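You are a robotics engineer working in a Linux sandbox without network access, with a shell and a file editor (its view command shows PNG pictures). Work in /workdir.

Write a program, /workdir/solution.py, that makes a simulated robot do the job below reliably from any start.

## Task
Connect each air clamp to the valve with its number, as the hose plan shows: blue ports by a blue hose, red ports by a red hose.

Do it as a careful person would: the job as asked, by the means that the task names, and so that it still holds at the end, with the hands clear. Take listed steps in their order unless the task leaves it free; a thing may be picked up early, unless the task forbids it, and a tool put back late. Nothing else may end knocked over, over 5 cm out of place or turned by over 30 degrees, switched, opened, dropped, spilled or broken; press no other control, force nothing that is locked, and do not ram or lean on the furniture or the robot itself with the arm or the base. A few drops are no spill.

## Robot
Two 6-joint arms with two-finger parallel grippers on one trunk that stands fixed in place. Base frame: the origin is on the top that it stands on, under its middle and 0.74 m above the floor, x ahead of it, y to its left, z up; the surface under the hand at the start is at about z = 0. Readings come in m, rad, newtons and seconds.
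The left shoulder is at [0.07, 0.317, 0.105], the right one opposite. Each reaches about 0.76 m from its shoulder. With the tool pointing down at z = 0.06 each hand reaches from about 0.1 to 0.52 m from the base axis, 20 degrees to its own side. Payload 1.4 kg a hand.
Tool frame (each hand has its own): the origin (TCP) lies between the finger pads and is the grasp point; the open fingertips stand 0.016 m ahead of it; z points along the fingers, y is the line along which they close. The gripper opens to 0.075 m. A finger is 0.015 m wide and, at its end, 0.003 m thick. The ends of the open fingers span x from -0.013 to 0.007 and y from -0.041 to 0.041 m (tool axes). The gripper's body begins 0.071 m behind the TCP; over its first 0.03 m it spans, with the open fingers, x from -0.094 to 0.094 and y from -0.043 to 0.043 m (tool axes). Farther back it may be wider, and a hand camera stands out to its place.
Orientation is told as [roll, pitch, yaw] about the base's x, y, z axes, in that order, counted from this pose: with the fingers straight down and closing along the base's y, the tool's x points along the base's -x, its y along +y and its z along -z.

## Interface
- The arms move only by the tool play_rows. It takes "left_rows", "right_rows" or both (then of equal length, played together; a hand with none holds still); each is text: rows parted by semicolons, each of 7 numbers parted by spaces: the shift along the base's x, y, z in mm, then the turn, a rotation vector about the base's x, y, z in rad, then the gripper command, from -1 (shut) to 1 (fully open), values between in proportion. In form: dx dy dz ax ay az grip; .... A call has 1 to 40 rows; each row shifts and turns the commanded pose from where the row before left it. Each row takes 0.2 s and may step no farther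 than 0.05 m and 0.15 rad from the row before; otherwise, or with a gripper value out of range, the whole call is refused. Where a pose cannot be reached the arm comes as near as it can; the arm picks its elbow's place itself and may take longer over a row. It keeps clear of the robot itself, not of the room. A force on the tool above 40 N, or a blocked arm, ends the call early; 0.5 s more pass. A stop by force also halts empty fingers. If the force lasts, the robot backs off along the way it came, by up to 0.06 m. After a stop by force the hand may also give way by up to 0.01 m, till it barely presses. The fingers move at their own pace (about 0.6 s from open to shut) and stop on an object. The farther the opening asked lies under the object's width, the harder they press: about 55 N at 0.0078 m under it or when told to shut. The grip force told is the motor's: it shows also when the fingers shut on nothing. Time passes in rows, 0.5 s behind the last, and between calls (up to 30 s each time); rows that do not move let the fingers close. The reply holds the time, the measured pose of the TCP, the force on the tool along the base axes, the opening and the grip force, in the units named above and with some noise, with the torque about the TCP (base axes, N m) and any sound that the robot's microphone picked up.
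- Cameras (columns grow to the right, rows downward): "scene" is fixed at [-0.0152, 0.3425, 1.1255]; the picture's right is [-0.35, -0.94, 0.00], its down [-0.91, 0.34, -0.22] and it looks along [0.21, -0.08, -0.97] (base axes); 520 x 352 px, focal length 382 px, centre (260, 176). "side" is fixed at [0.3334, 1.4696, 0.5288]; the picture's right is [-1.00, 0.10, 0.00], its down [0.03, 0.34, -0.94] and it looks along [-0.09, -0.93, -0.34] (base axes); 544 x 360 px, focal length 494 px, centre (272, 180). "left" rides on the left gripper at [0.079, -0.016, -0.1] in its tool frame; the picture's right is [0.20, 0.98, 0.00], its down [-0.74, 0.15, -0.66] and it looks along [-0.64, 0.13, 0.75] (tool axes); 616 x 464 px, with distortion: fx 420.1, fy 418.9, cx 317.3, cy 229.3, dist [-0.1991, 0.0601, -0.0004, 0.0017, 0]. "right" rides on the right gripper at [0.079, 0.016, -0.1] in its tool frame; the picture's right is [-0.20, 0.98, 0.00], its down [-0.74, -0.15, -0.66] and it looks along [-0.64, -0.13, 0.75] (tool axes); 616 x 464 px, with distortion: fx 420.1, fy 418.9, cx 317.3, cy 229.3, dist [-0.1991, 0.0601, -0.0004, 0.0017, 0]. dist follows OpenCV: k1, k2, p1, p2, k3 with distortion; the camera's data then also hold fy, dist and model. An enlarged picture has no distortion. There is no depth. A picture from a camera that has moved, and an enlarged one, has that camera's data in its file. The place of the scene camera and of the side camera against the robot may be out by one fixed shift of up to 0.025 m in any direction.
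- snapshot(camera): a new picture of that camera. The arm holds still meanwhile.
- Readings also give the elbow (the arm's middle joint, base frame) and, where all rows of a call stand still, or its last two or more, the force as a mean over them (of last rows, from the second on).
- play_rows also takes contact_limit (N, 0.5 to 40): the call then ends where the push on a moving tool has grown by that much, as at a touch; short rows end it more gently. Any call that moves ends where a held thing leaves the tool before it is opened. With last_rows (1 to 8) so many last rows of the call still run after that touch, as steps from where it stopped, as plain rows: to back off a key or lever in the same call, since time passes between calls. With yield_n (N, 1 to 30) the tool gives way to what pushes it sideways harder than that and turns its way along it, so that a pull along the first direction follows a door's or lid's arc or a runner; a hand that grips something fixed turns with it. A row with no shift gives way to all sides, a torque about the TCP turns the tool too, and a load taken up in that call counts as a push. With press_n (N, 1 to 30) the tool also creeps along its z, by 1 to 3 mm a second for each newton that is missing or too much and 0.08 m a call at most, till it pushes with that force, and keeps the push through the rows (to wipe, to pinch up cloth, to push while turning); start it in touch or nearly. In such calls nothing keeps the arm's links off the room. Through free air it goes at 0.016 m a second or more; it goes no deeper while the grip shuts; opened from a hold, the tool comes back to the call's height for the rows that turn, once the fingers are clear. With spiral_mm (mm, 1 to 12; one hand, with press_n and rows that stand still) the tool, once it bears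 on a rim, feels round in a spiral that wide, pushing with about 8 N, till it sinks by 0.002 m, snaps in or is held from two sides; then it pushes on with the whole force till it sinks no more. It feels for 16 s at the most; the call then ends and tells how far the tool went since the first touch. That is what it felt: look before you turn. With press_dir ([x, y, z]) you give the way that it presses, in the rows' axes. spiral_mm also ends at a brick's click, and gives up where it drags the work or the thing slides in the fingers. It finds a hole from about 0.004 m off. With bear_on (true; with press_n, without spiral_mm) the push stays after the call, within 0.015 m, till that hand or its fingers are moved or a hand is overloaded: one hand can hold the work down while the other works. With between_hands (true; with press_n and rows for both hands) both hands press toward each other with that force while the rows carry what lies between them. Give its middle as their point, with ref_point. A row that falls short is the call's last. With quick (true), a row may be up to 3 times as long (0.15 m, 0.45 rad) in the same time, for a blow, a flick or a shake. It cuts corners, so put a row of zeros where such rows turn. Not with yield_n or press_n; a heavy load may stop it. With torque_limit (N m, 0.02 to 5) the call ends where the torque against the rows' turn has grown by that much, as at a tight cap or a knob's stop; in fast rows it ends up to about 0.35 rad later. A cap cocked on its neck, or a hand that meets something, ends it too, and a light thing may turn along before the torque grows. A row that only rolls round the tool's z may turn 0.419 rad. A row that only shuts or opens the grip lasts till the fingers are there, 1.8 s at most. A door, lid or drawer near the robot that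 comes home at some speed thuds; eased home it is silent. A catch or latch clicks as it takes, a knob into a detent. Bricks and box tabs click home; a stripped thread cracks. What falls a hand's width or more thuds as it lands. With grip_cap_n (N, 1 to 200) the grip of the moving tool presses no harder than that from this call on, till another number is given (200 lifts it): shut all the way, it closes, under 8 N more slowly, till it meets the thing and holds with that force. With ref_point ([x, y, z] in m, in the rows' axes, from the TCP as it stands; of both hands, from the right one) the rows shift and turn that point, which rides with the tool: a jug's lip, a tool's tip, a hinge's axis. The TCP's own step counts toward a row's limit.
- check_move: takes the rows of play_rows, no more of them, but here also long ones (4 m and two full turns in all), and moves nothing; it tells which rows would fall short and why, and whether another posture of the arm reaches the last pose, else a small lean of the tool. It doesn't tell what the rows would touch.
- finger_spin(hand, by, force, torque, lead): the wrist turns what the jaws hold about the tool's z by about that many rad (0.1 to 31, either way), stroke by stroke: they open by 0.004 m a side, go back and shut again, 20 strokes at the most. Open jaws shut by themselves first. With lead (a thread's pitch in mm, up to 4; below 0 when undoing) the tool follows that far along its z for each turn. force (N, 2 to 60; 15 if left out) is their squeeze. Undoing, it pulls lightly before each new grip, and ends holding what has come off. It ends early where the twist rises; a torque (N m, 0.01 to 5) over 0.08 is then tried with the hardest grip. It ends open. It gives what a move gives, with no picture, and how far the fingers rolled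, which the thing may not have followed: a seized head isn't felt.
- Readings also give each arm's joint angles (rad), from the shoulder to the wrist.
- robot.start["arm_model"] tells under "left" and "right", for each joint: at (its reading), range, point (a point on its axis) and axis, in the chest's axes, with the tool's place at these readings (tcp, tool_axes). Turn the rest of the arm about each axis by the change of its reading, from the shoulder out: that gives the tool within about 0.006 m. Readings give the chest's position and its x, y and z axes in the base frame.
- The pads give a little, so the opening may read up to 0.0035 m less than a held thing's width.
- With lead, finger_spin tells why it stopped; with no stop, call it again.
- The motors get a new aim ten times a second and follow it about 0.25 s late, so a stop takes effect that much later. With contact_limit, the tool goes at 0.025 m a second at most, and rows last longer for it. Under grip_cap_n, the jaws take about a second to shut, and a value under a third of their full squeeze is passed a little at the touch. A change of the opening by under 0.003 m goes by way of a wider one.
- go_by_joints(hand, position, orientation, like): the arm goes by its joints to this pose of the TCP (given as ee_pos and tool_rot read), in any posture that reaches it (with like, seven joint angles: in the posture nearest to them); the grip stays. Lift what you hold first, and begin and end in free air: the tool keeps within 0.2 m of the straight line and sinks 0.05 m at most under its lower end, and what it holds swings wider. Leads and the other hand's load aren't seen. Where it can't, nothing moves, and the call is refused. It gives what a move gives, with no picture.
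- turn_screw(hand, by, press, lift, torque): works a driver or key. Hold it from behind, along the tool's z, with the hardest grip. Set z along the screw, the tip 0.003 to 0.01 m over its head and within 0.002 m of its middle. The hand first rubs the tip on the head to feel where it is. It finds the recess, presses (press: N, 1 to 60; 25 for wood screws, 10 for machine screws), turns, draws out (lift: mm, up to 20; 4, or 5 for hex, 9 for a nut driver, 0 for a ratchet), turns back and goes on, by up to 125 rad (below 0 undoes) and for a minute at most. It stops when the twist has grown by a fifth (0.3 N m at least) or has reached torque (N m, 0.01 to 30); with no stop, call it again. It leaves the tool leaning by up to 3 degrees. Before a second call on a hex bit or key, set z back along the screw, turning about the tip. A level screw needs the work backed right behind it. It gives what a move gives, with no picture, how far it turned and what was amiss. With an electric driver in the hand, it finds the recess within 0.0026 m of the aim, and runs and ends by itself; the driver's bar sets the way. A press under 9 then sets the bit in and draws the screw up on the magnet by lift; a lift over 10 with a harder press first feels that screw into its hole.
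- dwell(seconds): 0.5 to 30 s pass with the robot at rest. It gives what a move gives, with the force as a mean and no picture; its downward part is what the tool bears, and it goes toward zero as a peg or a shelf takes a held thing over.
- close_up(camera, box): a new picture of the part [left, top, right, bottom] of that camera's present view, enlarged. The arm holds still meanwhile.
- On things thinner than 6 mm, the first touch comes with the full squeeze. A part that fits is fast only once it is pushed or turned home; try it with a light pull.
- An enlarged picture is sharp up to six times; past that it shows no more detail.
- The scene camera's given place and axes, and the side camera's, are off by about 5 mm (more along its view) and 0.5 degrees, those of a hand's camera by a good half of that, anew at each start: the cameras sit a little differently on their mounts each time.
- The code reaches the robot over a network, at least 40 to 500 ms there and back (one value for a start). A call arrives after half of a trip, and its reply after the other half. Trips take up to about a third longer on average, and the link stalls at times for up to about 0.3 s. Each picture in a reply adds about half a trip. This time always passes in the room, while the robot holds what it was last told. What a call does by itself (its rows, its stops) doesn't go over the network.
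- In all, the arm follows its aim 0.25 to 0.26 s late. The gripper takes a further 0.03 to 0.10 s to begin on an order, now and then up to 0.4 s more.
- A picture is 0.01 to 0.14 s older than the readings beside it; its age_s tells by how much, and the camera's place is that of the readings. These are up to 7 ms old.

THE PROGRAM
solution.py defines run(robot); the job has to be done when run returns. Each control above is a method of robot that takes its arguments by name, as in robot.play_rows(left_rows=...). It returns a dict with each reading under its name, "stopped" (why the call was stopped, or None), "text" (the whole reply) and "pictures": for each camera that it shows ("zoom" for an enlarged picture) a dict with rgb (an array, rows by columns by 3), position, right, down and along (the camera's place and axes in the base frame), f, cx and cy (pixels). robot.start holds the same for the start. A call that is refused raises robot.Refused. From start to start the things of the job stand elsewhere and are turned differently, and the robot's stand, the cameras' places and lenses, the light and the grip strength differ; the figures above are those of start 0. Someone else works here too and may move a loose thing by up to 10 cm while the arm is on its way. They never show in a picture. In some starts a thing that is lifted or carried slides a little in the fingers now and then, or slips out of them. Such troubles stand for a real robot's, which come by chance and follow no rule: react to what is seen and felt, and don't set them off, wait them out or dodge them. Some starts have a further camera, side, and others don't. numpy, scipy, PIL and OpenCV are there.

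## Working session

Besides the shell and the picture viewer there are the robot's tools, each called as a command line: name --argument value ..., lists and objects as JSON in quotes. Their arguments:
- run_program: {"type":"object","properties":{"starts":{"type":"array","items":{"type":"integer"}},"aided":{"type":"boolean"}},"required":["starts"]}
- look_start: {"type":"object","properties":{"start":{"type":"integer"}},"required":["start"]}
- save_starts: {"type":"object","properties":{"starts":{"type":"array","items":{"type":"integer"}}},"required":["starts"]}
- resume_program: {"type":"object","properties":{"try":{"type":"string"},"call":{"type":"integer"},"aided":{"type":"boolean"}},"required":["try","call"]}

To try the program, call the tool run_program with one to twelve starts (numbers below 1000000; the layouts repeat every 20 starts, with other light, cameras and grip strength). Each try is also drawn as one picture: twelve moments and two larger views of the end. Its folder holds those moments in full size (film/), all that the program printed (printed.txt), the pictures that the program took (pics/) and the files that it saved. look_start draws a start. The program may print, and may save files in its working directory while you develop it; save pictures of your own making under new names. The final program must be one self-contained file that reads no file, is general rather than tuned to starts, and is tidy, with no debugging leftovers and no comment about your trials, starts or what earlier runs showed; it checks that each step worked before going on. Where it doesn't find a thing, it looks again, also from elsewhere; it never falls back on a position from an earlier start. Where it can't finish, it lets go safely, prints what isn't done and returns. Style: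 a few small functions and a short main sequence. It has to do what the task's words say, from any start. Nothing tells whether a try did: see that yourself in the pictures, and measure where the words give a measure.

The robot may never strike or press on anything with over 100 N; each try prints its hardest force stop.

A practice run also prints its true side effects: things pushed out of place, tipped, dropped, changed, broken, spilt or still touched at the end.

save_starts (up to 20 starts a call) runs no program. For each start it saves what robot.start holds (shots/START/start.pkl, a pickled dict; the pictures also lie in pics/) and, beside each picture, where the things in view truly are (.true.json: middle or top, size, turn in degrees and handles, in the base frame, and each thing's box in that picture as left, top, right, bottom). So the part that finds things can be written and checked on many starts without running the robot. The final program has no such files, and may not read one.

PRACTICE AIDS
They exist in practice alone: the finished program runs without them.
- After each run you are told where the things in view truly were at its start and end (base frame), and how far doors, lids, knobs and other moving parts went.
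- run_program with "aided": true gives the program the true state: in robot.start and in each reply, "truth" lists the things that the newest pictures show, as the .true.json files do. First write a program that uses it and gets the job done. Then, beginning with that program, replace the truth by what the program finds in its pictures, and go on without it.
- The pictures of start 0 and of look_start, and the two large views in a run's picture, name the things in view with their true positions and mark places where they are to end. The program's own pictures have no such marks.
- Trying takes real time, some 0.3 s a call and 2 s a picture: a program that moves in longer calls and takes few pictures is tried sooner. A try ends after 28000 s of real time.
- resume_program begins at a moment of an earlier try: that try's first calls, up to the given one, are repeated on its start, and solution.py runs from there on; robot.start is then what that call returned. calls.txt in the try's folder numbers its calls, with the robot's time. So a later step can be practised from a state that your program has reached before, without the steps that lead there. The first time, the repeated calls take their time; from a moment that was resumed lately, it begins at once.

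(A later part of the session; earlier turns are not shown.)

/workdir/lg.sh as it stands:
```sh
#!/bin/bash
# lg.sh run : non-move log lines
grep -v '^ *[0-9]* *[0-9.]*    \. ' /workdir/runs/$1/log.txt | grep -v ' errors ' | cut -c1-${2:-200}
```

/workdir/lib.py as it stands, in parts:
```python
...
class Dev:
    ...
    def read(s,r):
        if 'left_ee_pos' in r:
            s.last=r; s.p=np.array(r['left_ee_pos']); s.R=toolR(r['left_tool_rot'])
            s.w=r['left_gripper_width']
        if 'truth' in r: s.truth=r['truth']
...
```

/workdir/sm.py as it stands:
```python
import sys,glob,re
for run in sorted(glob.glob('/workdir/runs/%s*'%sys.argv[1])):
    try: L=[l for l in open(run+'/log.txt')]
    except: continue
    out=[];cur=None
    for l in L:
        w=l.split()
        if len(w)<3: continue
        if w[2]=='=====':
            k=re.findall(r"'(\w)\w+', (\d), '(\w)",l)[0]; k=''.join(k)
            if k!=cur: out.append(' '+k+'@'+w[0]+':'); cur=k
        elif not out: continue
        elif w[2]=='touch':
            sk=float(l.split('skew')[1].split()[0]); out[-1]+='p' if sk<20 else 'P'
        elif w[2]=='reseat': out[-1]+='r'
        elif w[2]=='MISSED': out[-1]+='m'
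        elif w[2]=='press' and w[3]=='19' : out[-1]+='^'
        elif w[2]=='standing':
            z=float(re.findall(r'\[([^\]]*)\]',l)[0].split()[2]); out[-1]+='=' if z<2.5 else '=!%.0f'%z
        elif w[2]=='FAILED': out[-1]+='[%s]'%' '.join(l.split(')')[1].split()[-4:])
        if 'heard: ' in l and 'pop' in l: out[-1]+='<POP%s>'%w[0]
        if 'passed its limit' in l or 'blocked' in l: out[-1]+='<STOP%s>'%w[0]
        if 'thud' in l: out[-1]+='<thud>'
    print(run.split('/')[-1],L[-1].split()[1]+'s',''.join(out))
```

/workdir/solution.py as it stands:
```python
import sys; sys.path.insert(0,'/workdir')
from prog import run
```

run_program --starts '[200,202,208,209]'

```text
start 200: the program ran to its end; ended at 852 s after 460 calls; force stops 0; side effects: none; picture: runs/039_start200/film.png
truly, at the start (base frame, m): blue clamp hose middle [0.164, 0.512, 0.003]; blue hose plug middle [0.128, 0.403, 0.007], turned 172.0 degrees; blue hose plug middle [0.168, 0.398, 0.007], turned 172.0 degrees; red clamp hose middle [0.336, 0.607, 0.003]; red hose plug middle [0.293, 0.501, 0.007], turned 165.0 degrees; red hose plug middle [0.333, 0.493, 0.007], turned 169.0 degrees; blue clamp hose middle [0.402, 0.596, 0.003]; blue hose plug middle [0.386, 0.484, 0.007], turned 178.0 degrees; blue hose plug middle [0.424, 0.482, 0.007], turned -177.0 degrees; red clamp hose middle [0.52, 0.646, 0.003]; red hose plug middle [0.472, 0.542, 0.007], turned 165.0 degrees; red hose plug middle [0.511, 0.532, 0.007], turned 165.0 degrees; blue clamp hose middle [0.209, -0.124, 0.003]; blue hose plug middle [0.162, -0.021, 0.007], turned 16.0 degrees; blue hose plug middle [0.2, -0.008, 0.007], turned 15.0 degrees; red clamp hose middle [0.294, -0.137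, 0.003]
truly, at the end (base frame, m): blue clamp hose middle [0.164, 0.512, 0.003]; blue hose plug middle [0.128, 0.403, 0.007], turned 172.0 degrees; blue hose plug middle [0.168, 0.398, 0.007], turned 172.0 degrees; red clamp hose middle [0.336, 0.607, 0.003]; red hose plug middle [0.293, 0.501, 0.007], turned 165.0 degrees; red hose plug middle [0.333, 0.493, 0.007], turned 169.0 degrees; blue clamp hose middle [0.402, 0.596, 0.003]; blue hose plug middle [0.386, 0.484, 0.007], turned 178.0 degrees; blue hose plug middle [0.424, 0.482, 0.007], turned -177.0 degrees; red clamp hose middle [0.52, 0.646, 0.003]; red hose plug middle [0.472, 0.542, 0.007], turned 165.0 degrees; red hose plug middle [0.511, 0.532, 0.007], turned 165.0 degrees; blue clamp hose middle [0.282, 0.033, 0.052]; blue hose plug middle [0.155, -0.004, 0.007], turned 95.0 degrees; blue hose plug middle [0.265, 0.122, 0.055], turned -58.0 degrees; red clamp hose middle [0.46, 0.078, 0.08]
missing [('valve', 3, 'blue')] 7

start 202: the program ran to its end; ended at 733 s after 452 calls; force stops 0; side effects: none; picture: runs/039_start202/film.png
truly, at the start (base frame, m): blue clamp hose middle [0.127, 0.608, 0.003]; blue hose plug middle [0.191, 0.513, 0.007], turned -156.0 degrees; red clamp hose middle [0.264, 0.616, 0.003]; red hose plug middle [0.3, 0.507, 0.007], turned -151.0 degrees; red hose plug middle [0.336, 0.527, 0.007], turned -151.0 degrees; blue clamp hose middle [0.41, 0.63, 0.003]; blue hose plug middle [0.389, 0.517, 0.007], turned 179.0 degrees; blue hose plug middle [0.429, 0.517, 0.007], turned 179.0 degrees; red clamp hose middle [0.497, 0.646, 0.003]; red hose plug middle [0.499, 0.531, 0.007], turned -169.0 degrees; red hose plug middle [0.538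, 0.539, 0.007], turned -169.0 degrees; blue clamp hose middle [0.084, -0.015, 0.003]; blue hose plug middle [0.129, 0.09, 0.007], turned -34.0 degrees; blue hose plug middle [0.163, 0.068, 0.007], turned -34.0 degrees; red clamp hose middle [0.245, -0.1, 0.003]; red hose plug middle [0.248, 0.015, 0.007], turned -12.0 degrees
truly, at the end (base frame, m): blue clamp hose middle [0.127, 0.608, 0.003]; blue hose plug middle [0.154, 0.497, 0.007], turned -156.0 degrees; blue hose plug middle [0.191, 0.513, 0.007], turned -156.0 degrees; red clamp hose middle [0.264, 0.616, 0.003]; red hose plug middle [0.3, 0.507, 0.007], turned -151.0 degrees; red hose plug middle [0.336, 0.527, 0.007], turned -151.0 degrees; blue clamp hose middle [0.41, 0.63, 0.003]; blue hose plug middle [0.389, 0.517, 0.007], turned 179.0 degrees; blue hose plug middle [0.429, 0.517, 0.007], turned 179.0 degrees; red clamp hose middle [0.497, 0.646, 0.003]; red hose plug middle [0.499, 0.531, 0.007], turned -169.0 degrees; red hose plug middle [0.538, 0.539, 0.007], turned -169.0 degrees; blue clamp hose middle [0.398, 0.153, 0.083]; blue hose plug middle [0.467, 0.218, 0.056], turned 80.0 degrees; blue hose plug middle [0.265, 0.123, 0.055], turned -56.0 degrees; red clamp hose middle [0.458, 0.073, 0.088]
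missing [] 8

start 208: the program ran to its end; ended at 725 s after 418 calls; force stops 0; side effects: none; picture: runs/039_start208/film.png
truly, at the start (base frame, m): blue clamp hose middle [0.273, 0.594, 0.003]; blue hose plug middle [0.195, 0.509, 0.007], turned 149.0 degrees; blue hose plug middle [0.229, 0.488, 0.007], turned 147.0 degrees; red clamp hose middle [0.304, 0.635, 0.005]; red hose plug middle [0.3, 0.516, 0.007], turned -174.0 degrees; red hose plug middle [0.352, 0.534, 0.007], turned -170.0 degrees; blue clamp hose middle [0.418, 0.603, 0.003]; blue hose plug middle [0.398, 0.49, 0.007], turned 180.0 degrees; blue hose plug middle [0.438, 0.49, 0.007], turned 180.0 degrees; red clamp hose middle [0.566, 0.632, 0.003]; red hose plug middle [0.533, 0.522, 0.007], turned 174.0 degrees; red hose plug middle [0.573, 0.517, 0.007], turned 174.0 degrees; blue clamp hose middle [0.202, -0.119, 0.003]; blue hose plug middle [0.177, -0.007, 0.007], turned 3.0 degrees; blue hose plug middle [0.217, -0.006, 0.007], turned 3.0 degrees; red clamp hose middle [0.32, -0.1, 0.003]
truly, at the end (base frame, m): blue clamp hose middle [0.273, 0.594, 0.003]; blue hose plug middle [0.195, 0.509, 0.007], turned 149.0 degrees; blue hose plug middle [0.229, 0.488, 0.007], turned 147.0 degrees; red clamp hose middle [0.304, 0.635, 0.005]; red hose plug middle [0.3, 0.516, 0.007], turned -174.0 degrees; red hose plug middle [0.352, 0.534, 0.007], turned -170.0 degrees; blue clamp hose middle [0.418, 0.603, 0.003]; blue hose plug middle [0.398, 0.49, 0.007], turned 180.0 degrees; blue hose plug middle [0.438, 0.49, 0.007], turned 180.0 degrees; red clamp hose middle [0.566, 0.632, 0.003]; red hose plug middle [0.533, 0.522, 0.007], turned 174.0 degrees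; red hose plug middle [0.573, 0.517, 0.007], turned 174.0 degrees; blue clamp hose middle [0.392, 0.132, 0.115]; blue hose plug middle [0.466, 0.218, 0.055], turned 73.0 degrees; blue hose plug middle [0.265, 0.123, 0.055], turned -56.0 degrees; red clamp hose middle [0.455, 0.078, 0.067]
missing [] 8

start 209: the program ran to its end; ended at 747 s after 448 calls; force stops 0; side effects: none; picture: runs/039_start209/film.png
truly, at the start (base frame, m): blue clamp hose middle [0.191, 0.509, 0.003]; blue hose plug middle [0.108, 0.43, 0.007], turned 144.0 degrees; blue hose plug middle [0.14, 0.406, 0.007], turned 144.0 degrees; red clamp hose middle [0.265, 0.63, 0.003]; red hose plug middle [0.28, 0.516, 0.007], turned -162.0 degrees; red hose plug middle [0.319, 0.528, 0.007], turned -162.0 degrees; blue clamp hose middle [0.372, 0.656, 0.011]; blue hose plug middle [0.359, 0.542, 0.007], turned 2.0 degrees; blue hose plug middle [0.399, 0.547, 0.007], turned 8.0 degrees; red clamp hose middle [0.434, 0.618, 0.003]; red hose plug middle [0.453, 0.506, 0.007], turned -163.0 degrees; red hose plug middle [0.491, 0.518, 0.007], turned -160.0 degrees; blue clamp hose middle [0.179, -0.13, 0.003]; blue hose plug middle [0.198, -0.017, 0.007], turned -19.0 degrees; blue hose plug middle [0.235, -0.03, 0.007], turned -19.0 degrees; red clamp hose middle [0.354, -0.111, 0.003]
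truly, at the end (base frame, m): blue clamp hose middle [0.191, 0.509, 0.003]; blue hose plug middle [0.108, 0.43, 0.007], turned 144.0 degrees; blue hose plug middle [0.14, 0.406, 0.007], turned 144.0 degrees; red clamp hose middle [0.265, 0.63, 0.003]; red hose plug middle [0.28, 0.516, 0.007], turned -162.0 degrees; red hose plug middle [0.319, 0.528, 0.007], turned -162.0 degrees; blue clamp hose middle [0.372, 0.656, 0.011]; blue hose plug middle [0.359, 0.542, 0.007], turned 2.0 degrees; blue hose plug middle [0.399, 0.547, 0.007], turned 8.0 degrees; red clamp hose middle [0.434, 0.618, 0.003]; red hose plug middle [0.453, 0.506, 0.007], turned -163.0 degrees; red hose plug middle [0.491, 0.518, 0.007], turned -160.0 degrees; blue clamp hose middle [0.393, 0.145, 0.091]; blue hose plug middle [0.466, 0.218, 0.055], turned 76.0 degrees; blue hose plug middle [0.265, 0.123, 0.055], turned -55.0 degrees; red clamp hose middle [0.453, 0.076, 0.071]
missing [] 8
```

```bash
cd /workdir; python3 - <<'E'
s=open('sm.py').read()
s=s.replace("        elif w[2]=='reseat'","        elif w[2]=='tow' and w[3]!='to': out[-1]+='T'\n        elif w[2]=='survey': out[-1]+='.'\n        elif w[2]=='reseat'")
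open('sm.py','w').write(s)
E
python3 sm.py 039; for s in 200 202 208 209; do echo == $s; ./lg.sh 039_start$s 210 | grep -E " (trace|tow|hose|lying|FAILED|=====) " | sed 's/  */ /g' | awk '/=====/{v=/valve/} v' | cut -c1-190; done | head -150
```

```text
039_start200 849.9s  c4r@12:.pr[well between the fingers].pr= v4r@78:...pr= c4b@119:.prr[well between the fingers].p= v4b@185:...T....p[close on the plug]...T...pr= c3r@288:.pr[close on the plug].[not where it was]....T.p= v3r@372:...T...p= c3b@427:.p=
039_start202 732.1s  c4r@12:.p= v4r@41:...p= c4b@77:.pr= v4b@119:...p= c3r@155:.pr[well between the fingers].p= v3r@213:...p= c3b@256:.p[down beside the plug]...[stopped on its way].p[down beside the plug]...[stopped on its way].p[down beside the plug]...[stopped on its way][not be picked up].p[down beside the plug]....T.pr= v3b@405:...p=
039_start208 724.2s  c4r@12:.pr= v4r@51:...pm= c4b@101:.pr= v4b@135:...T....T[close on the hose]...P= c3r@203:.pr[well between the fingers].pr= v3r@269:....T...p= c3b@317:.pr= v3b@353:...p<STOP381>m=
039_start209 746.9s  c4r@12:.pr= v4r@52:...p= c4b@89:.prm= v4b@138:...T...T...Pr[well between the fingers]....p= c3r@244:.pr[close on the plug].p[down beside the plug]....T[close on the hose].p= v3r@330:...p= c3b@366:.pr= v3b@399:...p=
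== 200
 78 133.5 ===== ('valve', 4, 'red')
 83 145.4 trace 2 222222222222222222222222222222222222222222222 denied 0.01 end [ 129.7 -426.9 4.9] 
 85 150.2 trace 3 33333333233333333333333333333333333333333333222222 denied 0.01 end [ -66.4 -209. 8.6] (-69,-211):1.84/50
 87 157.6 lying [ -73.6 -207.2 6.8] [-0.87 0.49 0.01] 0.89 1 
 185 324.2 ===== ('valve', 4, 'blue')
 190 335.8 trace 2 222222222222222222222222222222222222222222222 denied 0.01 end [ 23.9 -228.4 48.9] 
 192 340.1 trace 3 333333333333333333333333333333333333333333333333 denied 0.04 end [ 6.1 -192.9 7.7] (9,-192):1.84/48
 192 340.1 tow 24 [ 6.1 -192.9 7.7] at [ -24.7 -211.5 185.3] way 83 slope 0.03 h83 b-30 1.85
 200 357.6 hose width 2.80 [-0.23 -0.76 -8.91]
 200 357.6 tow to [ 7. -230. 24.2] h180
 202 362.9 hose width 3.30
 209 376.7 trace 2 222222222222222222222222222222222222222222222 denied 0.02 end [ -15.7 -186.6 100.3] 
 211 381.7 trace 3 333333333333333333333333333333333333333333333 denied 0.02 end [ -22.2 -235. 98.6] 
 213 386.1 trace 4 444444444444444444444444444444444444444444444444444 denied 0.03 end [ 12.6 -201.1 15.1] (8,-199):2.19/51
 215 397.6 lying [ 6.2 -197.6 7.5] [ 0.99 -0.12 0. ] 0.89 1 
 225 414.0 FAILED ('valve', 4, 'blue') the fingers did not close on the plug
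 234 425.6 trace 2 222222222222222222222222222112222222222222222 denied 0.06 end [ 4.4 -161.6 101.8] 
 236 430.8 trace 3 333333333333333333333333333333333333333333333332233 denied 0.07 end [ 14.6 -204.1 15.2] (19,-205):1.78/51
 236 430.8 tow 23 [ 14.6 -204.1 15.2] at [ -12.3 -237.3 106.1] way 171 slope 0.07 h171 b-15 1.75
 243 446.7 hose width 2.00 [-2.64 3.83 -8.02]
 243 446.7 tow to [ 110.5 -208. 25.2] h-160
 245 451.2 hose width 3.40
 252 464.0 trace 2 222222222222222222222221222222222222222222222 denied 0.03 end [ 37.4 -214.2 137.2] 
 254 468.3 trace 3 33333333333333333333233323333333333322222222333333 denied 0.06 end [ 7.8 -218.6 4.3] (12,-223):1.69/51
 256 477.5 lying [ 8.9 -216.9 9.9] [-0.42 0.9 0.04] 0.82 1 
 372 685.9 ===== ('valve', 3, 'red')
 377 701.4 trace 2 22222222222222222222222222222222222222222222222222222 denied 0.00 end [ 37.7 -314.8 14. ] (33,-319):1.26/53
 379 705.6 trace 3 333333333333333333333333333333333333333333333333333 denied 0.01 end [ 32.4 -312.8 3.1] (33,-319):1.93/53
 379 705.6 tow 7 [ 32.4 -312.8 3.1] at [ -21.6 -298.9 17.5] way -16 slope 0.01 h164 b0 0.01
 387 721.3 hose width 3.00 [-0.26 -0.23 0.65]
 387 721.3 tow to [ -96. -312.9 25.5] h-130
 389 726.4 hose width 3.00
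 396 737.8 trace 2 222222222222222222222222222222222222222222222222222222 denied 0.00 end [ -33.3 -282.9 2. ] (-32,-283):1.25/55
 398 742.7 trace 3 33333333333333333333333333333333333333333333333333333 denied 0.01 end [ -34.6 -277.8 4.1] (-32,-283):1.93/54
 400 752.4 lying [ -31.6 -280.7 9.1] [ 1. -0. -0.] 0.90 1 
== 202
 41 67.5 ===== ('valve', 4, 'red')
 46 77.9 trace 2 22222222222222222222222221111111111111122222222222222222 denied 0.02 end [-104. -226.4 2.7] (-97,-224):0.96/56
 48 81.3 trace 3 3333333333333333333333222222222222233333333333333333 denied 0.01 end [-104. -224.9 13.2] (-97,-224):1.74/54
 50 87.1 lying [-103.4 -222.7 8.3] [-0.94 0.34 0.01] 0.92 1 
 119 194.3 ===== ('valve', 4, 'blue')
 124 204.6 trace 2 222222222222222222222222222222222222111110000 denied 0.01 end [ 181.6 -301.4 10.4] 
 126 208.3 trace 3 333333333333333333333333333222222222233333333333333 denied 0.02 end [ -55.5 -214.7 9.2] (-48,-218):1.77/51
 128 214.8 lying [ -55.3 -214.9 9.1] [-0.97 0.24 -0.1 ] 0.91 1 
 213 342.3 ===== ('valve', 3, 'red')
 218 351.6 trace 2 222222222222222222222222222222222222222222222222222 denied 0.00 end [ 32.9 -206.3 3.3] (26,-207):1.24/51
 220 356.4 trace 3 333333333333333333333333333333333333333333333322333 denied 0.04 end [ 29.6 -205.9 15. ] (26,-207):1.87/51
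 222 361.8 lying [ 21.1 -202.8 8.2] [1. 0.03 0.01] 0.86 1 
 405 650.2 ===== ('valve', 3, 'blue')
 410 659.6 trace 2 222222222222222222222222222222222222222222222222222 denied 0.00 end [-161.6 -263.7 7.2] (-154,-262):1.24/55
 412 665.0 trace 3 333333333333333333333333333332333333333333333333333 denied 0.05 end [-161.4 -260.9 9.7] (-154,-262):1.89/51
 414 672.3 lying [-161.9 -259.7 9.1] [-0.96 -0.29 0.01] 0.89 1 
== 208
 51 80.6 ===== ('valve', 4, 'red')
 56 91.5 trace 2 222222222222222222222222222222222222222222222 denied 0.02 end [ 217.8 -394.1 19.6] 
 58 95.6 trace 3 3333333333333333333333333333333333333333333333333333 denied 0.01 end [ -58.5 -208.6 12.9] (-58,-207):1.94/53
 60 102.2 lying [ -62.9 -204.9 7.6] [-0.89 0.45 0.02] 0.77 1 
 135 214.3 ===== ('valve', 4, 'blue')
 140 224.5 trace 2 2222222222222222222222222222222222222222222222222222 denied 0.00 end [ 40. -216.9 11. ] (34,-219):1.25/52
 142 228.5 trace 3 33333333333333333333333333333333333333333333333333 denied 0.00 end [ 31.6 -215.2 13.8] (34,-219):1.94/51
 142 228.5 tow 15 [ 31.6 -215.2 13.8] at [ -77.9 -183.1 61.5] way -13 slope -0.39 h167 b0 1.49
 147 240.2 hose width 3.50 [ 1.3 -2.25 -0.84]
 147 240.2 tow to [ -20. -206.1 25.5] h60
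 149 246.3 hose width 3.50
 156 258.3 trace 2 122222222222222222222222222222222222222221111 denied 0.11 end [ -11.2 -280.4 -1.3] 
 158 263.3 trace 3 233333333333333333322222222222212223333333333 denied 0.09 end [ 7.6 -135.7 94.6] 
 160 272.4 trace 4 34444444444444434333333222334444444444444444444444 denied 0.03 end [ 8.4 -239.4 7.3] (2,-243):2.13/50
 160 272.4 tow 12 [ 8.4 -239.4 7.3] at [ -62.7 -187.3 61.5] way -48 slope -0.24 h132 b0 0.95
 165 284.3 hose width 1.30 [ 2.19 1.73 -9.52]
 165 284.3 FAILED ('valve', 4, 'blue') the fingers did not close on the hose
 174 295.7 trace 2 222222222222222222211222222222222222222222222 denied 0.00 end [ -2.3 -227.6 48.8] 
 176 300.0 trace 3 33333333333333333222222222223312333333333333333333 denied 0.04 end [ 3.3 -249.2 7.7] (4,-242):1.68/50
 178 310.6 lying [ 1.1 -241.9 9.2] [ 0.76 -0.65 -0.1 ] 0.74 1 
 269 453.9 ===== ('valve', 3, 'red')
 274 464.8 trace 2 222222222222222222222222222222222222222222222222222 denied 0.00 end [ 114.6 -258.2 8.3] (117,-260):1.23/52
 276 468.2 trace 3 333333333333333333333333333333333333333333333 denied 0.01 end [ 80.8 -261.5 -0.6] 
 278 473.6 trace 4 44444444444444444444444444444444444444444444444434 denied 0.05 end [ 113.2 -257.8 11.3] (117,-260):2.22/51
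 278 473.6 tow 11 [ 113.2 -257.8 11.3] at [ 26.6 -260.5 17.5] way 9 slope 0.01 h-171 b0 0.23
 283 484.9 hose width 3.00 [0.53 0.73 0.32]
 283 484.9 tow to [-136.6 -357.4 25.5] h-130
 285 491.1 hose width 3.00
 292 502.3 trace 2 222222222222222222222222222222222222222111222222222222 denied 0.01 end [ -88.9 -325.8 13.3] (-92,-324):1.17/55
 294 506.7 trace 3 333333333333333333333333333333333333222333333333333 denied 0.01 end [ -86.2 -320.4 6.9] (-92,-324):1.88/52
 296 517.8 lying [ -93. -324.7 11.6] [ 0.97 -0.23 0. ] 0.88 1 
 353 614.9 ===== ('valve', 3, 'blue')
 358 626.3 trace 2 22222222222222222222222222222222222222222222222222222 denied 0.01 end [-188.8 -228.2 11.9] (-184,-224):1.24/53
 360 631.2 trace 3 3333333333333333333333333333333333333333333333333233 denied 0.02 end [-189.2 -226.7 11.8] (-184,-224):1.93/52
 362 638.3 lying [-189.2 -225.1 8.3] [-1. 0.06 0.01] 0.84 1 
== 209
 52 82.2 ===== ('valve', 4, 'red')
 57 92.8 trace 2 222222222222222222222222222222222222222222222 denied 0.02 end [ 135. -265.9 30.6] 
 59 96.4 trace 3 333333333333333333333333333333333333333333333333233 denied 0.01 end [ -53.8 -212.7 1.6] (-54,-210):1.91/52
 61 102.6 lying [ -59.4 -208.9 8.2] [-0.9 0.43 0.02] 0.88 1 
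 138 215.7 ===== ('valve', 4, 'blue')
 143 226.5 trace 2 22222222222222222222222222222222222222222222222222 denied 0.00 end [ -2.7 -195.3 3.9] (0,-201):1.24/52
 145 229.8 trace 3 333333333333333333333333333333333333333333333333333 denied 0.01 end [ 4.8 -197.2 3.8] (0,-201):1.94/51 (5,-204):1.94/51
 145 229.8 tow 12 [ 4.8 -197.2 3.8] at [ -74.7 -176.8 61.5] way -24 slope -0.55 h156 b0 1.63
 151 242.3 hose width 3.10 [-0.54 -1.72 0.17]
 151 242.3 tow to [ -68. -333.1 25.5] h-120
 153 247.6 hose width 3.10
 160 257.9 trace 2 2222222222222222222222222222222222222222222222211 denied 0.01 end [ -51.4 -302.7 0.5] (-51,-303):1.20/49
 162 261.7 trace 3 3333333333333333333333333333333333333333333333312 denied 0.02 end [ -51.2 -298.4 12.1] (-51,-303):1.90/49
 162 261.7 tow 8 [ -51.2 -298.4 12.1] at [ -90.8 -250.4 17.5] way -52 slope -0.01 h128 b0 0.17
 168 275.1 hose width 3.60 [-0.42 -0.55 1.26]
 168 275.1 tow to [ -81.1 -299. 25.5] h-130
 170 281.3 hose width 3.60
 177 291.4 trace 2 222222222222222222222222222222222222222222222 denied 0.00 end [ -28.9 -153.2 129.4] 
 179 295.9 trace 3 33333333333333223333333333333333333333333333333333 denied 0.01 end [ -90. -295.3 3.8] (-94,-299):1.90/50
 181 301.5 lying [ -99.8 -297.9 12. ] [ 0.4 -0.92 -0.03] 0.85 1 
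 203 329.3 FAILED ('valve', 4, 'blue') the plug does not sit well between the fingers
 211 340.7 ===== ('valve', 4, 'blue')
 216 349.6 trace 2 222222222222222222222222222222222222222222222 denied 0.01 end [ -7.7 -153.3 100.1] 
 218 353.9 trace 3 333333333333333333333333333333333333333332221 denied 0.02 end [ -0.3 -278.2 1.1] 
 220 358.9 trace 4 444444444444444444444444444444444444444433311111111 denied 0.02 end [ -15.8 -330.1 9.9] (-13,-332):1.88/51
 222 364.6 lying [ -17.4 -329.4 11.4] [-0.31 -0.95 0. ] 0.82 1 
 330 533.5 ===== ('valve', 3, 'red')
 335 545.4 trace 2 22222222222222222222222222222222222222222222222 denied 0.00 end [ -43.5 -196.9 12.9] (-47,-203):1.24/47
 337 550.4 trace 3 333333333333333333333333333333333333333333333333333 denied 0.02 end [ -42.1 -202.1 14.8] (-47,-203):1.86/52
 339 559.4 lying [ -49.1 -199.7 12.8] [ 0.98 0.05 -0.21] 0.77 1 
 399 657.2 ===== ('valve', 3, 'blue')
 404 672.4 trace 2 2222222222222222222222222222222222222222222222222222 denied 0.01 end [-172.6 -218. 13.7] (-167,-218):1.23/53
 406 676.5 trace 3 3333333333333333333333333333333333333333333333333333 denied 0.02 end [-173.2 -221.3 5. ] (-167,-218):1.92/52
 408 682.5 lying [-172.8 -218.2 8.9] [-1. 0.06 0.02] 0.91 1 
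```

```bash
cd /workdir; ls; wc -l src/*; cat build.sh; cat dev.py; cat limit.txt
```

```text
__pycache__
aim.py
ba.py
ba2.py
ba3.py
build.sh
cal.py
cal2.py
dev.py
ed.py
kin.py
last.sh
lg.sh
lib.py
limit.txt
mont.py
pf.py
pics
piv.py
prog.py
prog_old3.py
pv.py
refus.py
resume.txt
rs.py
runs
sag.py
sag2.py
shots
sm.py
solution.py
src
src_old1
src_old2
src_old3
src_old4
src_old5
st1.py
st2.py
st3.py
st4.py
st5.py
st6.py
st7.py
start0
t1.py
t10.py
t11.py
t12.py
t13.py
t14.py
t15.py
t16.py
t17.py
t18.py
t19.py
t2.py
t20.py
t21.py
t22.py
t23.py
t24.py
t25.py
t26.py
t27.py
t28.py
t29.py
t3.py
t30.py
t31.py
t32.py
t33.py
t4.py
t5.py
t6.py
t7.py
t8.py
t9.py
tmp
tr.py
views.py
  344 src/a_core.py
  111 src/b_calib.py
  167 src/c_plugs.py
  411 src/d_steps.py
   80 src/z_main.py
 1113 total
#!/bin/bash
# build.sh [final]
cd /workdir
cat src/*.py > prog.py
if [ "$1" = final ]; then grep -v '#D$' prog.py > solution.py
else (echo "import sys; sys.path.insert(0,'/workdir')"; echo "from ${1:-prog} import run") > solution.py; fi
python3 -c "import prog"
"""development logging"""
import numpy as np, cv2, pickle, os, time
np.set_printoptions(suppress=True,linewidth=200,precision=2)
S=dict(calls=0,t=0,truth=[],n=0)
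def fmt(a):
    if isinstance(a,np.ndarray): return np.array2string(a,precision=2 if np.abs(a).max()<10 else 1,separator=' ')
    if isinstance(a,float): return '%.2f'%a
    return str(a)
def log(*a):
    with open('log.txt','a') as f: f.write('%4d %6.1f '%(S['calls'],S['t'])+' '.join(fmt(x) for x in a)+'\n')
def seen(arm,reply):
    S['calls']+=1; S['t']=reply.get('time',S['t'])
    if 'left_ee_pos' in reply: arm.note(reply)
    if 'heard' in reply['text']: log('HEARD',[l for l in reply['text'].split('\n') if 'heard' in l])
    S['truth']=reply.get('truth',[])
def played(arm,rows,options,r):
    S['calls']+=1; S['t']=r['time']; p,R=arm.pose()
    extra=[l[:140] for l in r['text'].split('\n') if not l.startswith(('time','stops so','stopped','left_','right_','chest','left joints'))]
    hd=np.degrees(np.arctan2(-R[0,1],R[1,1])); hd=(180+hd)%360
    log('   .',len(rows),'p',p*1000,'h%.0f b%.0f'%(hd,np.degrees(np.arcsin(R[2,0]))),'F',r['left_force'],'M',r['left_moment'],'w%.1f g%.0f'%(arm.width*1000,r['left_grip_force']),options or '',(r['stopped'] or '')[:90],' | '.join(extra))
def save(name,im):
    os.makedirs('dbg',exist_ok=True); cv2.imwrite('dbg/%04d_%s.jpg'%(S['calls'],name),np.clip(im,0,255).astype(np.uint8)[:,:,::-1])
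def dump(name,obj):
    os.makedirs('dbg',exist_ok=True); pickle.dump(obj,open('dbg/%04d_%s.pkl'%(S['calls'],name),'wb'))
def state(arm):
    pickle.dump({k:v for k,v in arm.__dict__.items() if k not in('robot','off')},open('state.pkl','wb'))
def drawfit(view,c,A,outline,support,name='fit'):
    im=np.clip(view.rgb*1.3,0,255).astype(np.uint8).copy()
    for p in view.project(c+outline((view.eye-c)@A)[0]@A.T): cv2.circle(im,tuple(int(v) for v in p.round()),1,(0,255,0),-1)
    for p in S.get('edges',[]) if S.get('offline') else []: cv2.circle(im,tuple(int(v) for v in p.round()),2,(255,0,255),-1)
    cv2.putText(im,'%d s%.2f'%(S['calls'],support),(5,im.shape[0]-8),0,0.7,(255,255,0),2)
    S['im']=im
    if not S.get('offline'): save(name,im)
def truth(arm,plug,held=False):
    T=[t for t in S['truth'] if 'plug' in t['name']]
    if not T: return ''
    c,a=plug.centre,plug.axis
    if held: p,R=arm.pose(); c,a=p+R@c,R@a
    e=arm.errors; k=np.array([[np.cos(e[15]),-np.sin(e[15]),0],[np.sin(e[15]),np.cos(e[15]),0],[0,0,1]]); w=k@c+e[12:15]
    t=min(T,key=lambda t:np.linalg.norm(t['centre']-w))
    return 'TRUE %s yaw %s tilt %s | true-mine %s mine %s'%(t['centre'],t.get('yaw'),t.get('tilt'),fmt((t['centre']-w-0.0065*(k@a))*1000),'%.0f/%.0f'%(np.degrees(np.arctan2(a[1],a[0])+e[15])-90,np.degrees(np.arccos(-a[2]))))
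def side(arm,wide=False):
    cams=S['cams']
    for name in (('side','scene') if wide else ('side',)):
        if name not in cams: continue
        c=cams[name]; X=(np.array([0,0,0.05]) if wide else arm.pose()[0])+arm.errors[12:15]; d=X-c['position']; z=d@c['along']
        u=np.array([d@c['right']/z*c['f']+c['cx'],d@c['down']/z*c['f']+c['cy']]); h=c['f']*(0.24 if wide else 0.06)/z; H,W=c['rgb'].shape[:2]
        box=[max(0,u[0]-1.5*h),max(0,u[1]-h),min(W,u[0]+1.5*h),min(H,u[1]+h)]
        try: r=arm.robot.close_up(camera=name,box=[int(b) for b in box])
        except Exception as e: continue
        S['calls']+=1; save(name+('W' if wide else ''),r['pictures']['zoom']['rgb'])
LIMIT=int(open('/workdir/limit.txt').read())
def checkpoint(arm,spares,key):
    log('=====',key); os.makedirs('ck',exist_ok=True)
    pickle.dump(({k:v for k,v in arm.__dict__.items() if k not in('robot','off')},spares,{k:S[k] for k in('calls','t','cams')}),open('ck/%04d.pkl'%S['calls'],'wb'))
def resume(robot,Arm,calibrate):
    S['aided']='truth' in robot.start
    if robot.start['time']>1:
        d,spares,s=pickle.load(open('/workdir/'+open('/workdir/resume.txt').read().strip(),'rb')); arm=Arm.__new__(Arm); arm.__dict__.update(d); arm.robot=robot; S.update(s)
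        return arm
    S['cams']=robot.start['pictures']; arm=Arm(robot); calibrate(arm)
    return arm
def true_plug(arm,near):
    """true sleeve centre (fixture frame), tilt; aided only"""
    if not S.get('aided'): return None
    r=arm.robot.snapshot(camera='left'); seen(arm,r); e=arm.errors; K=np.array([[np.cos(e[15]),-np.sin(e[15]),0],[np.sin(e[15]),np.cos(e[15]),0],[0,0,1]])
    T=[t for t in r['truth'] if 'plug' in t['name']]
    if not T: return None
    t=min(T,key=lambda t:np.linalg.norm(t['centre']-(K@near+e[12:15])))
    return '%s tilt %s'%(fmt((K.T@(t['centre']-e[12:15]))*1000),t['tilt'])

def followed(arm,path,reply,start):
    with open('moves.txt','a') as f: f.write(' '.join('%.5f'%v for v in (S['calls'],bool(reply['stopped']),start is not None,*path[0],*path[-2],*path[-1],*arm.q))+'\n')
def judge(arm,PORTS):
    if not S.get('aided') or LIMIT<8: return
    T=[]
    for cam in ('scene','left'):
        T2=arm.robot.snapshot(camera=cam)['truth']
        if len(T2)>len(T): T=T2
    o=np.array([0.355,0.25,0]); hoses=[]
    for t in T:
        if t['name'].endswith('clamp hose'): hoses.append([t['name'][0]])
        elif 'plug' in t['name'] and hoses:
            c=np.array(t['centre']); k=min(PORTS,key=lambda k:np.linalg.norm(PORTS[k]+o-c)); d=np.linalg.norm((PORTS[k]+o-c)[:2])
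            hoses[-1].append('%s%d%s:%.0f'%(k[0][0],k[1],k[2][0],c[2]*1000) if d<0.006 else '(%.0f,%.0f,%.0f)'%tuple((c-o)*1000))
    print(' | '.join(' '.join(h) for h in hoses))
def traced(arm,views,plug,course,ev,end,arrivals):
    best={}
    for m,c,e in arrivals:
        if e is not None: k=tuple((e.centre*1000).round()[:2]); best[k]=max(best.get(k,(-9,0)),(round(float(m),2),len(c)))
    log('trace',len(views),''.join('%d'%round(x) for x in ev[0][0]),'denied %.2f'%ev[1].mean(),'end',course[-1]*1000,' '.join('(%d,%d):%.2f/%d'%(*k,*v) for k,v in best.items()))
    ims=[]
    for v in views:
        im=v.rgb.clip(0,255).astype(np.uint8).copy()
        for i,(p,s) in enumerate(zip(v.project(course),ev[0][0])):
            cv2.circle(im,tuple(int(x) for x in p),2,(0,255,0) if s>1.5 else (255,255,0),-1)
        ims.append(im)
    S['ims']=ims
    if S.get('offline'): return
    if len(views)>2: save('trace',np.hstack(ims))
    dump('trace',([(dict(v.picture,rgb=v.rgb.clip(0,255).astype(np.uint8)),v.eye,v.axes) for v in views[-1 if len(views)>2 else 0:]],plug,arm.loose,arm.unhidden>0.5))
TIME=800; FIRST=8
16
```

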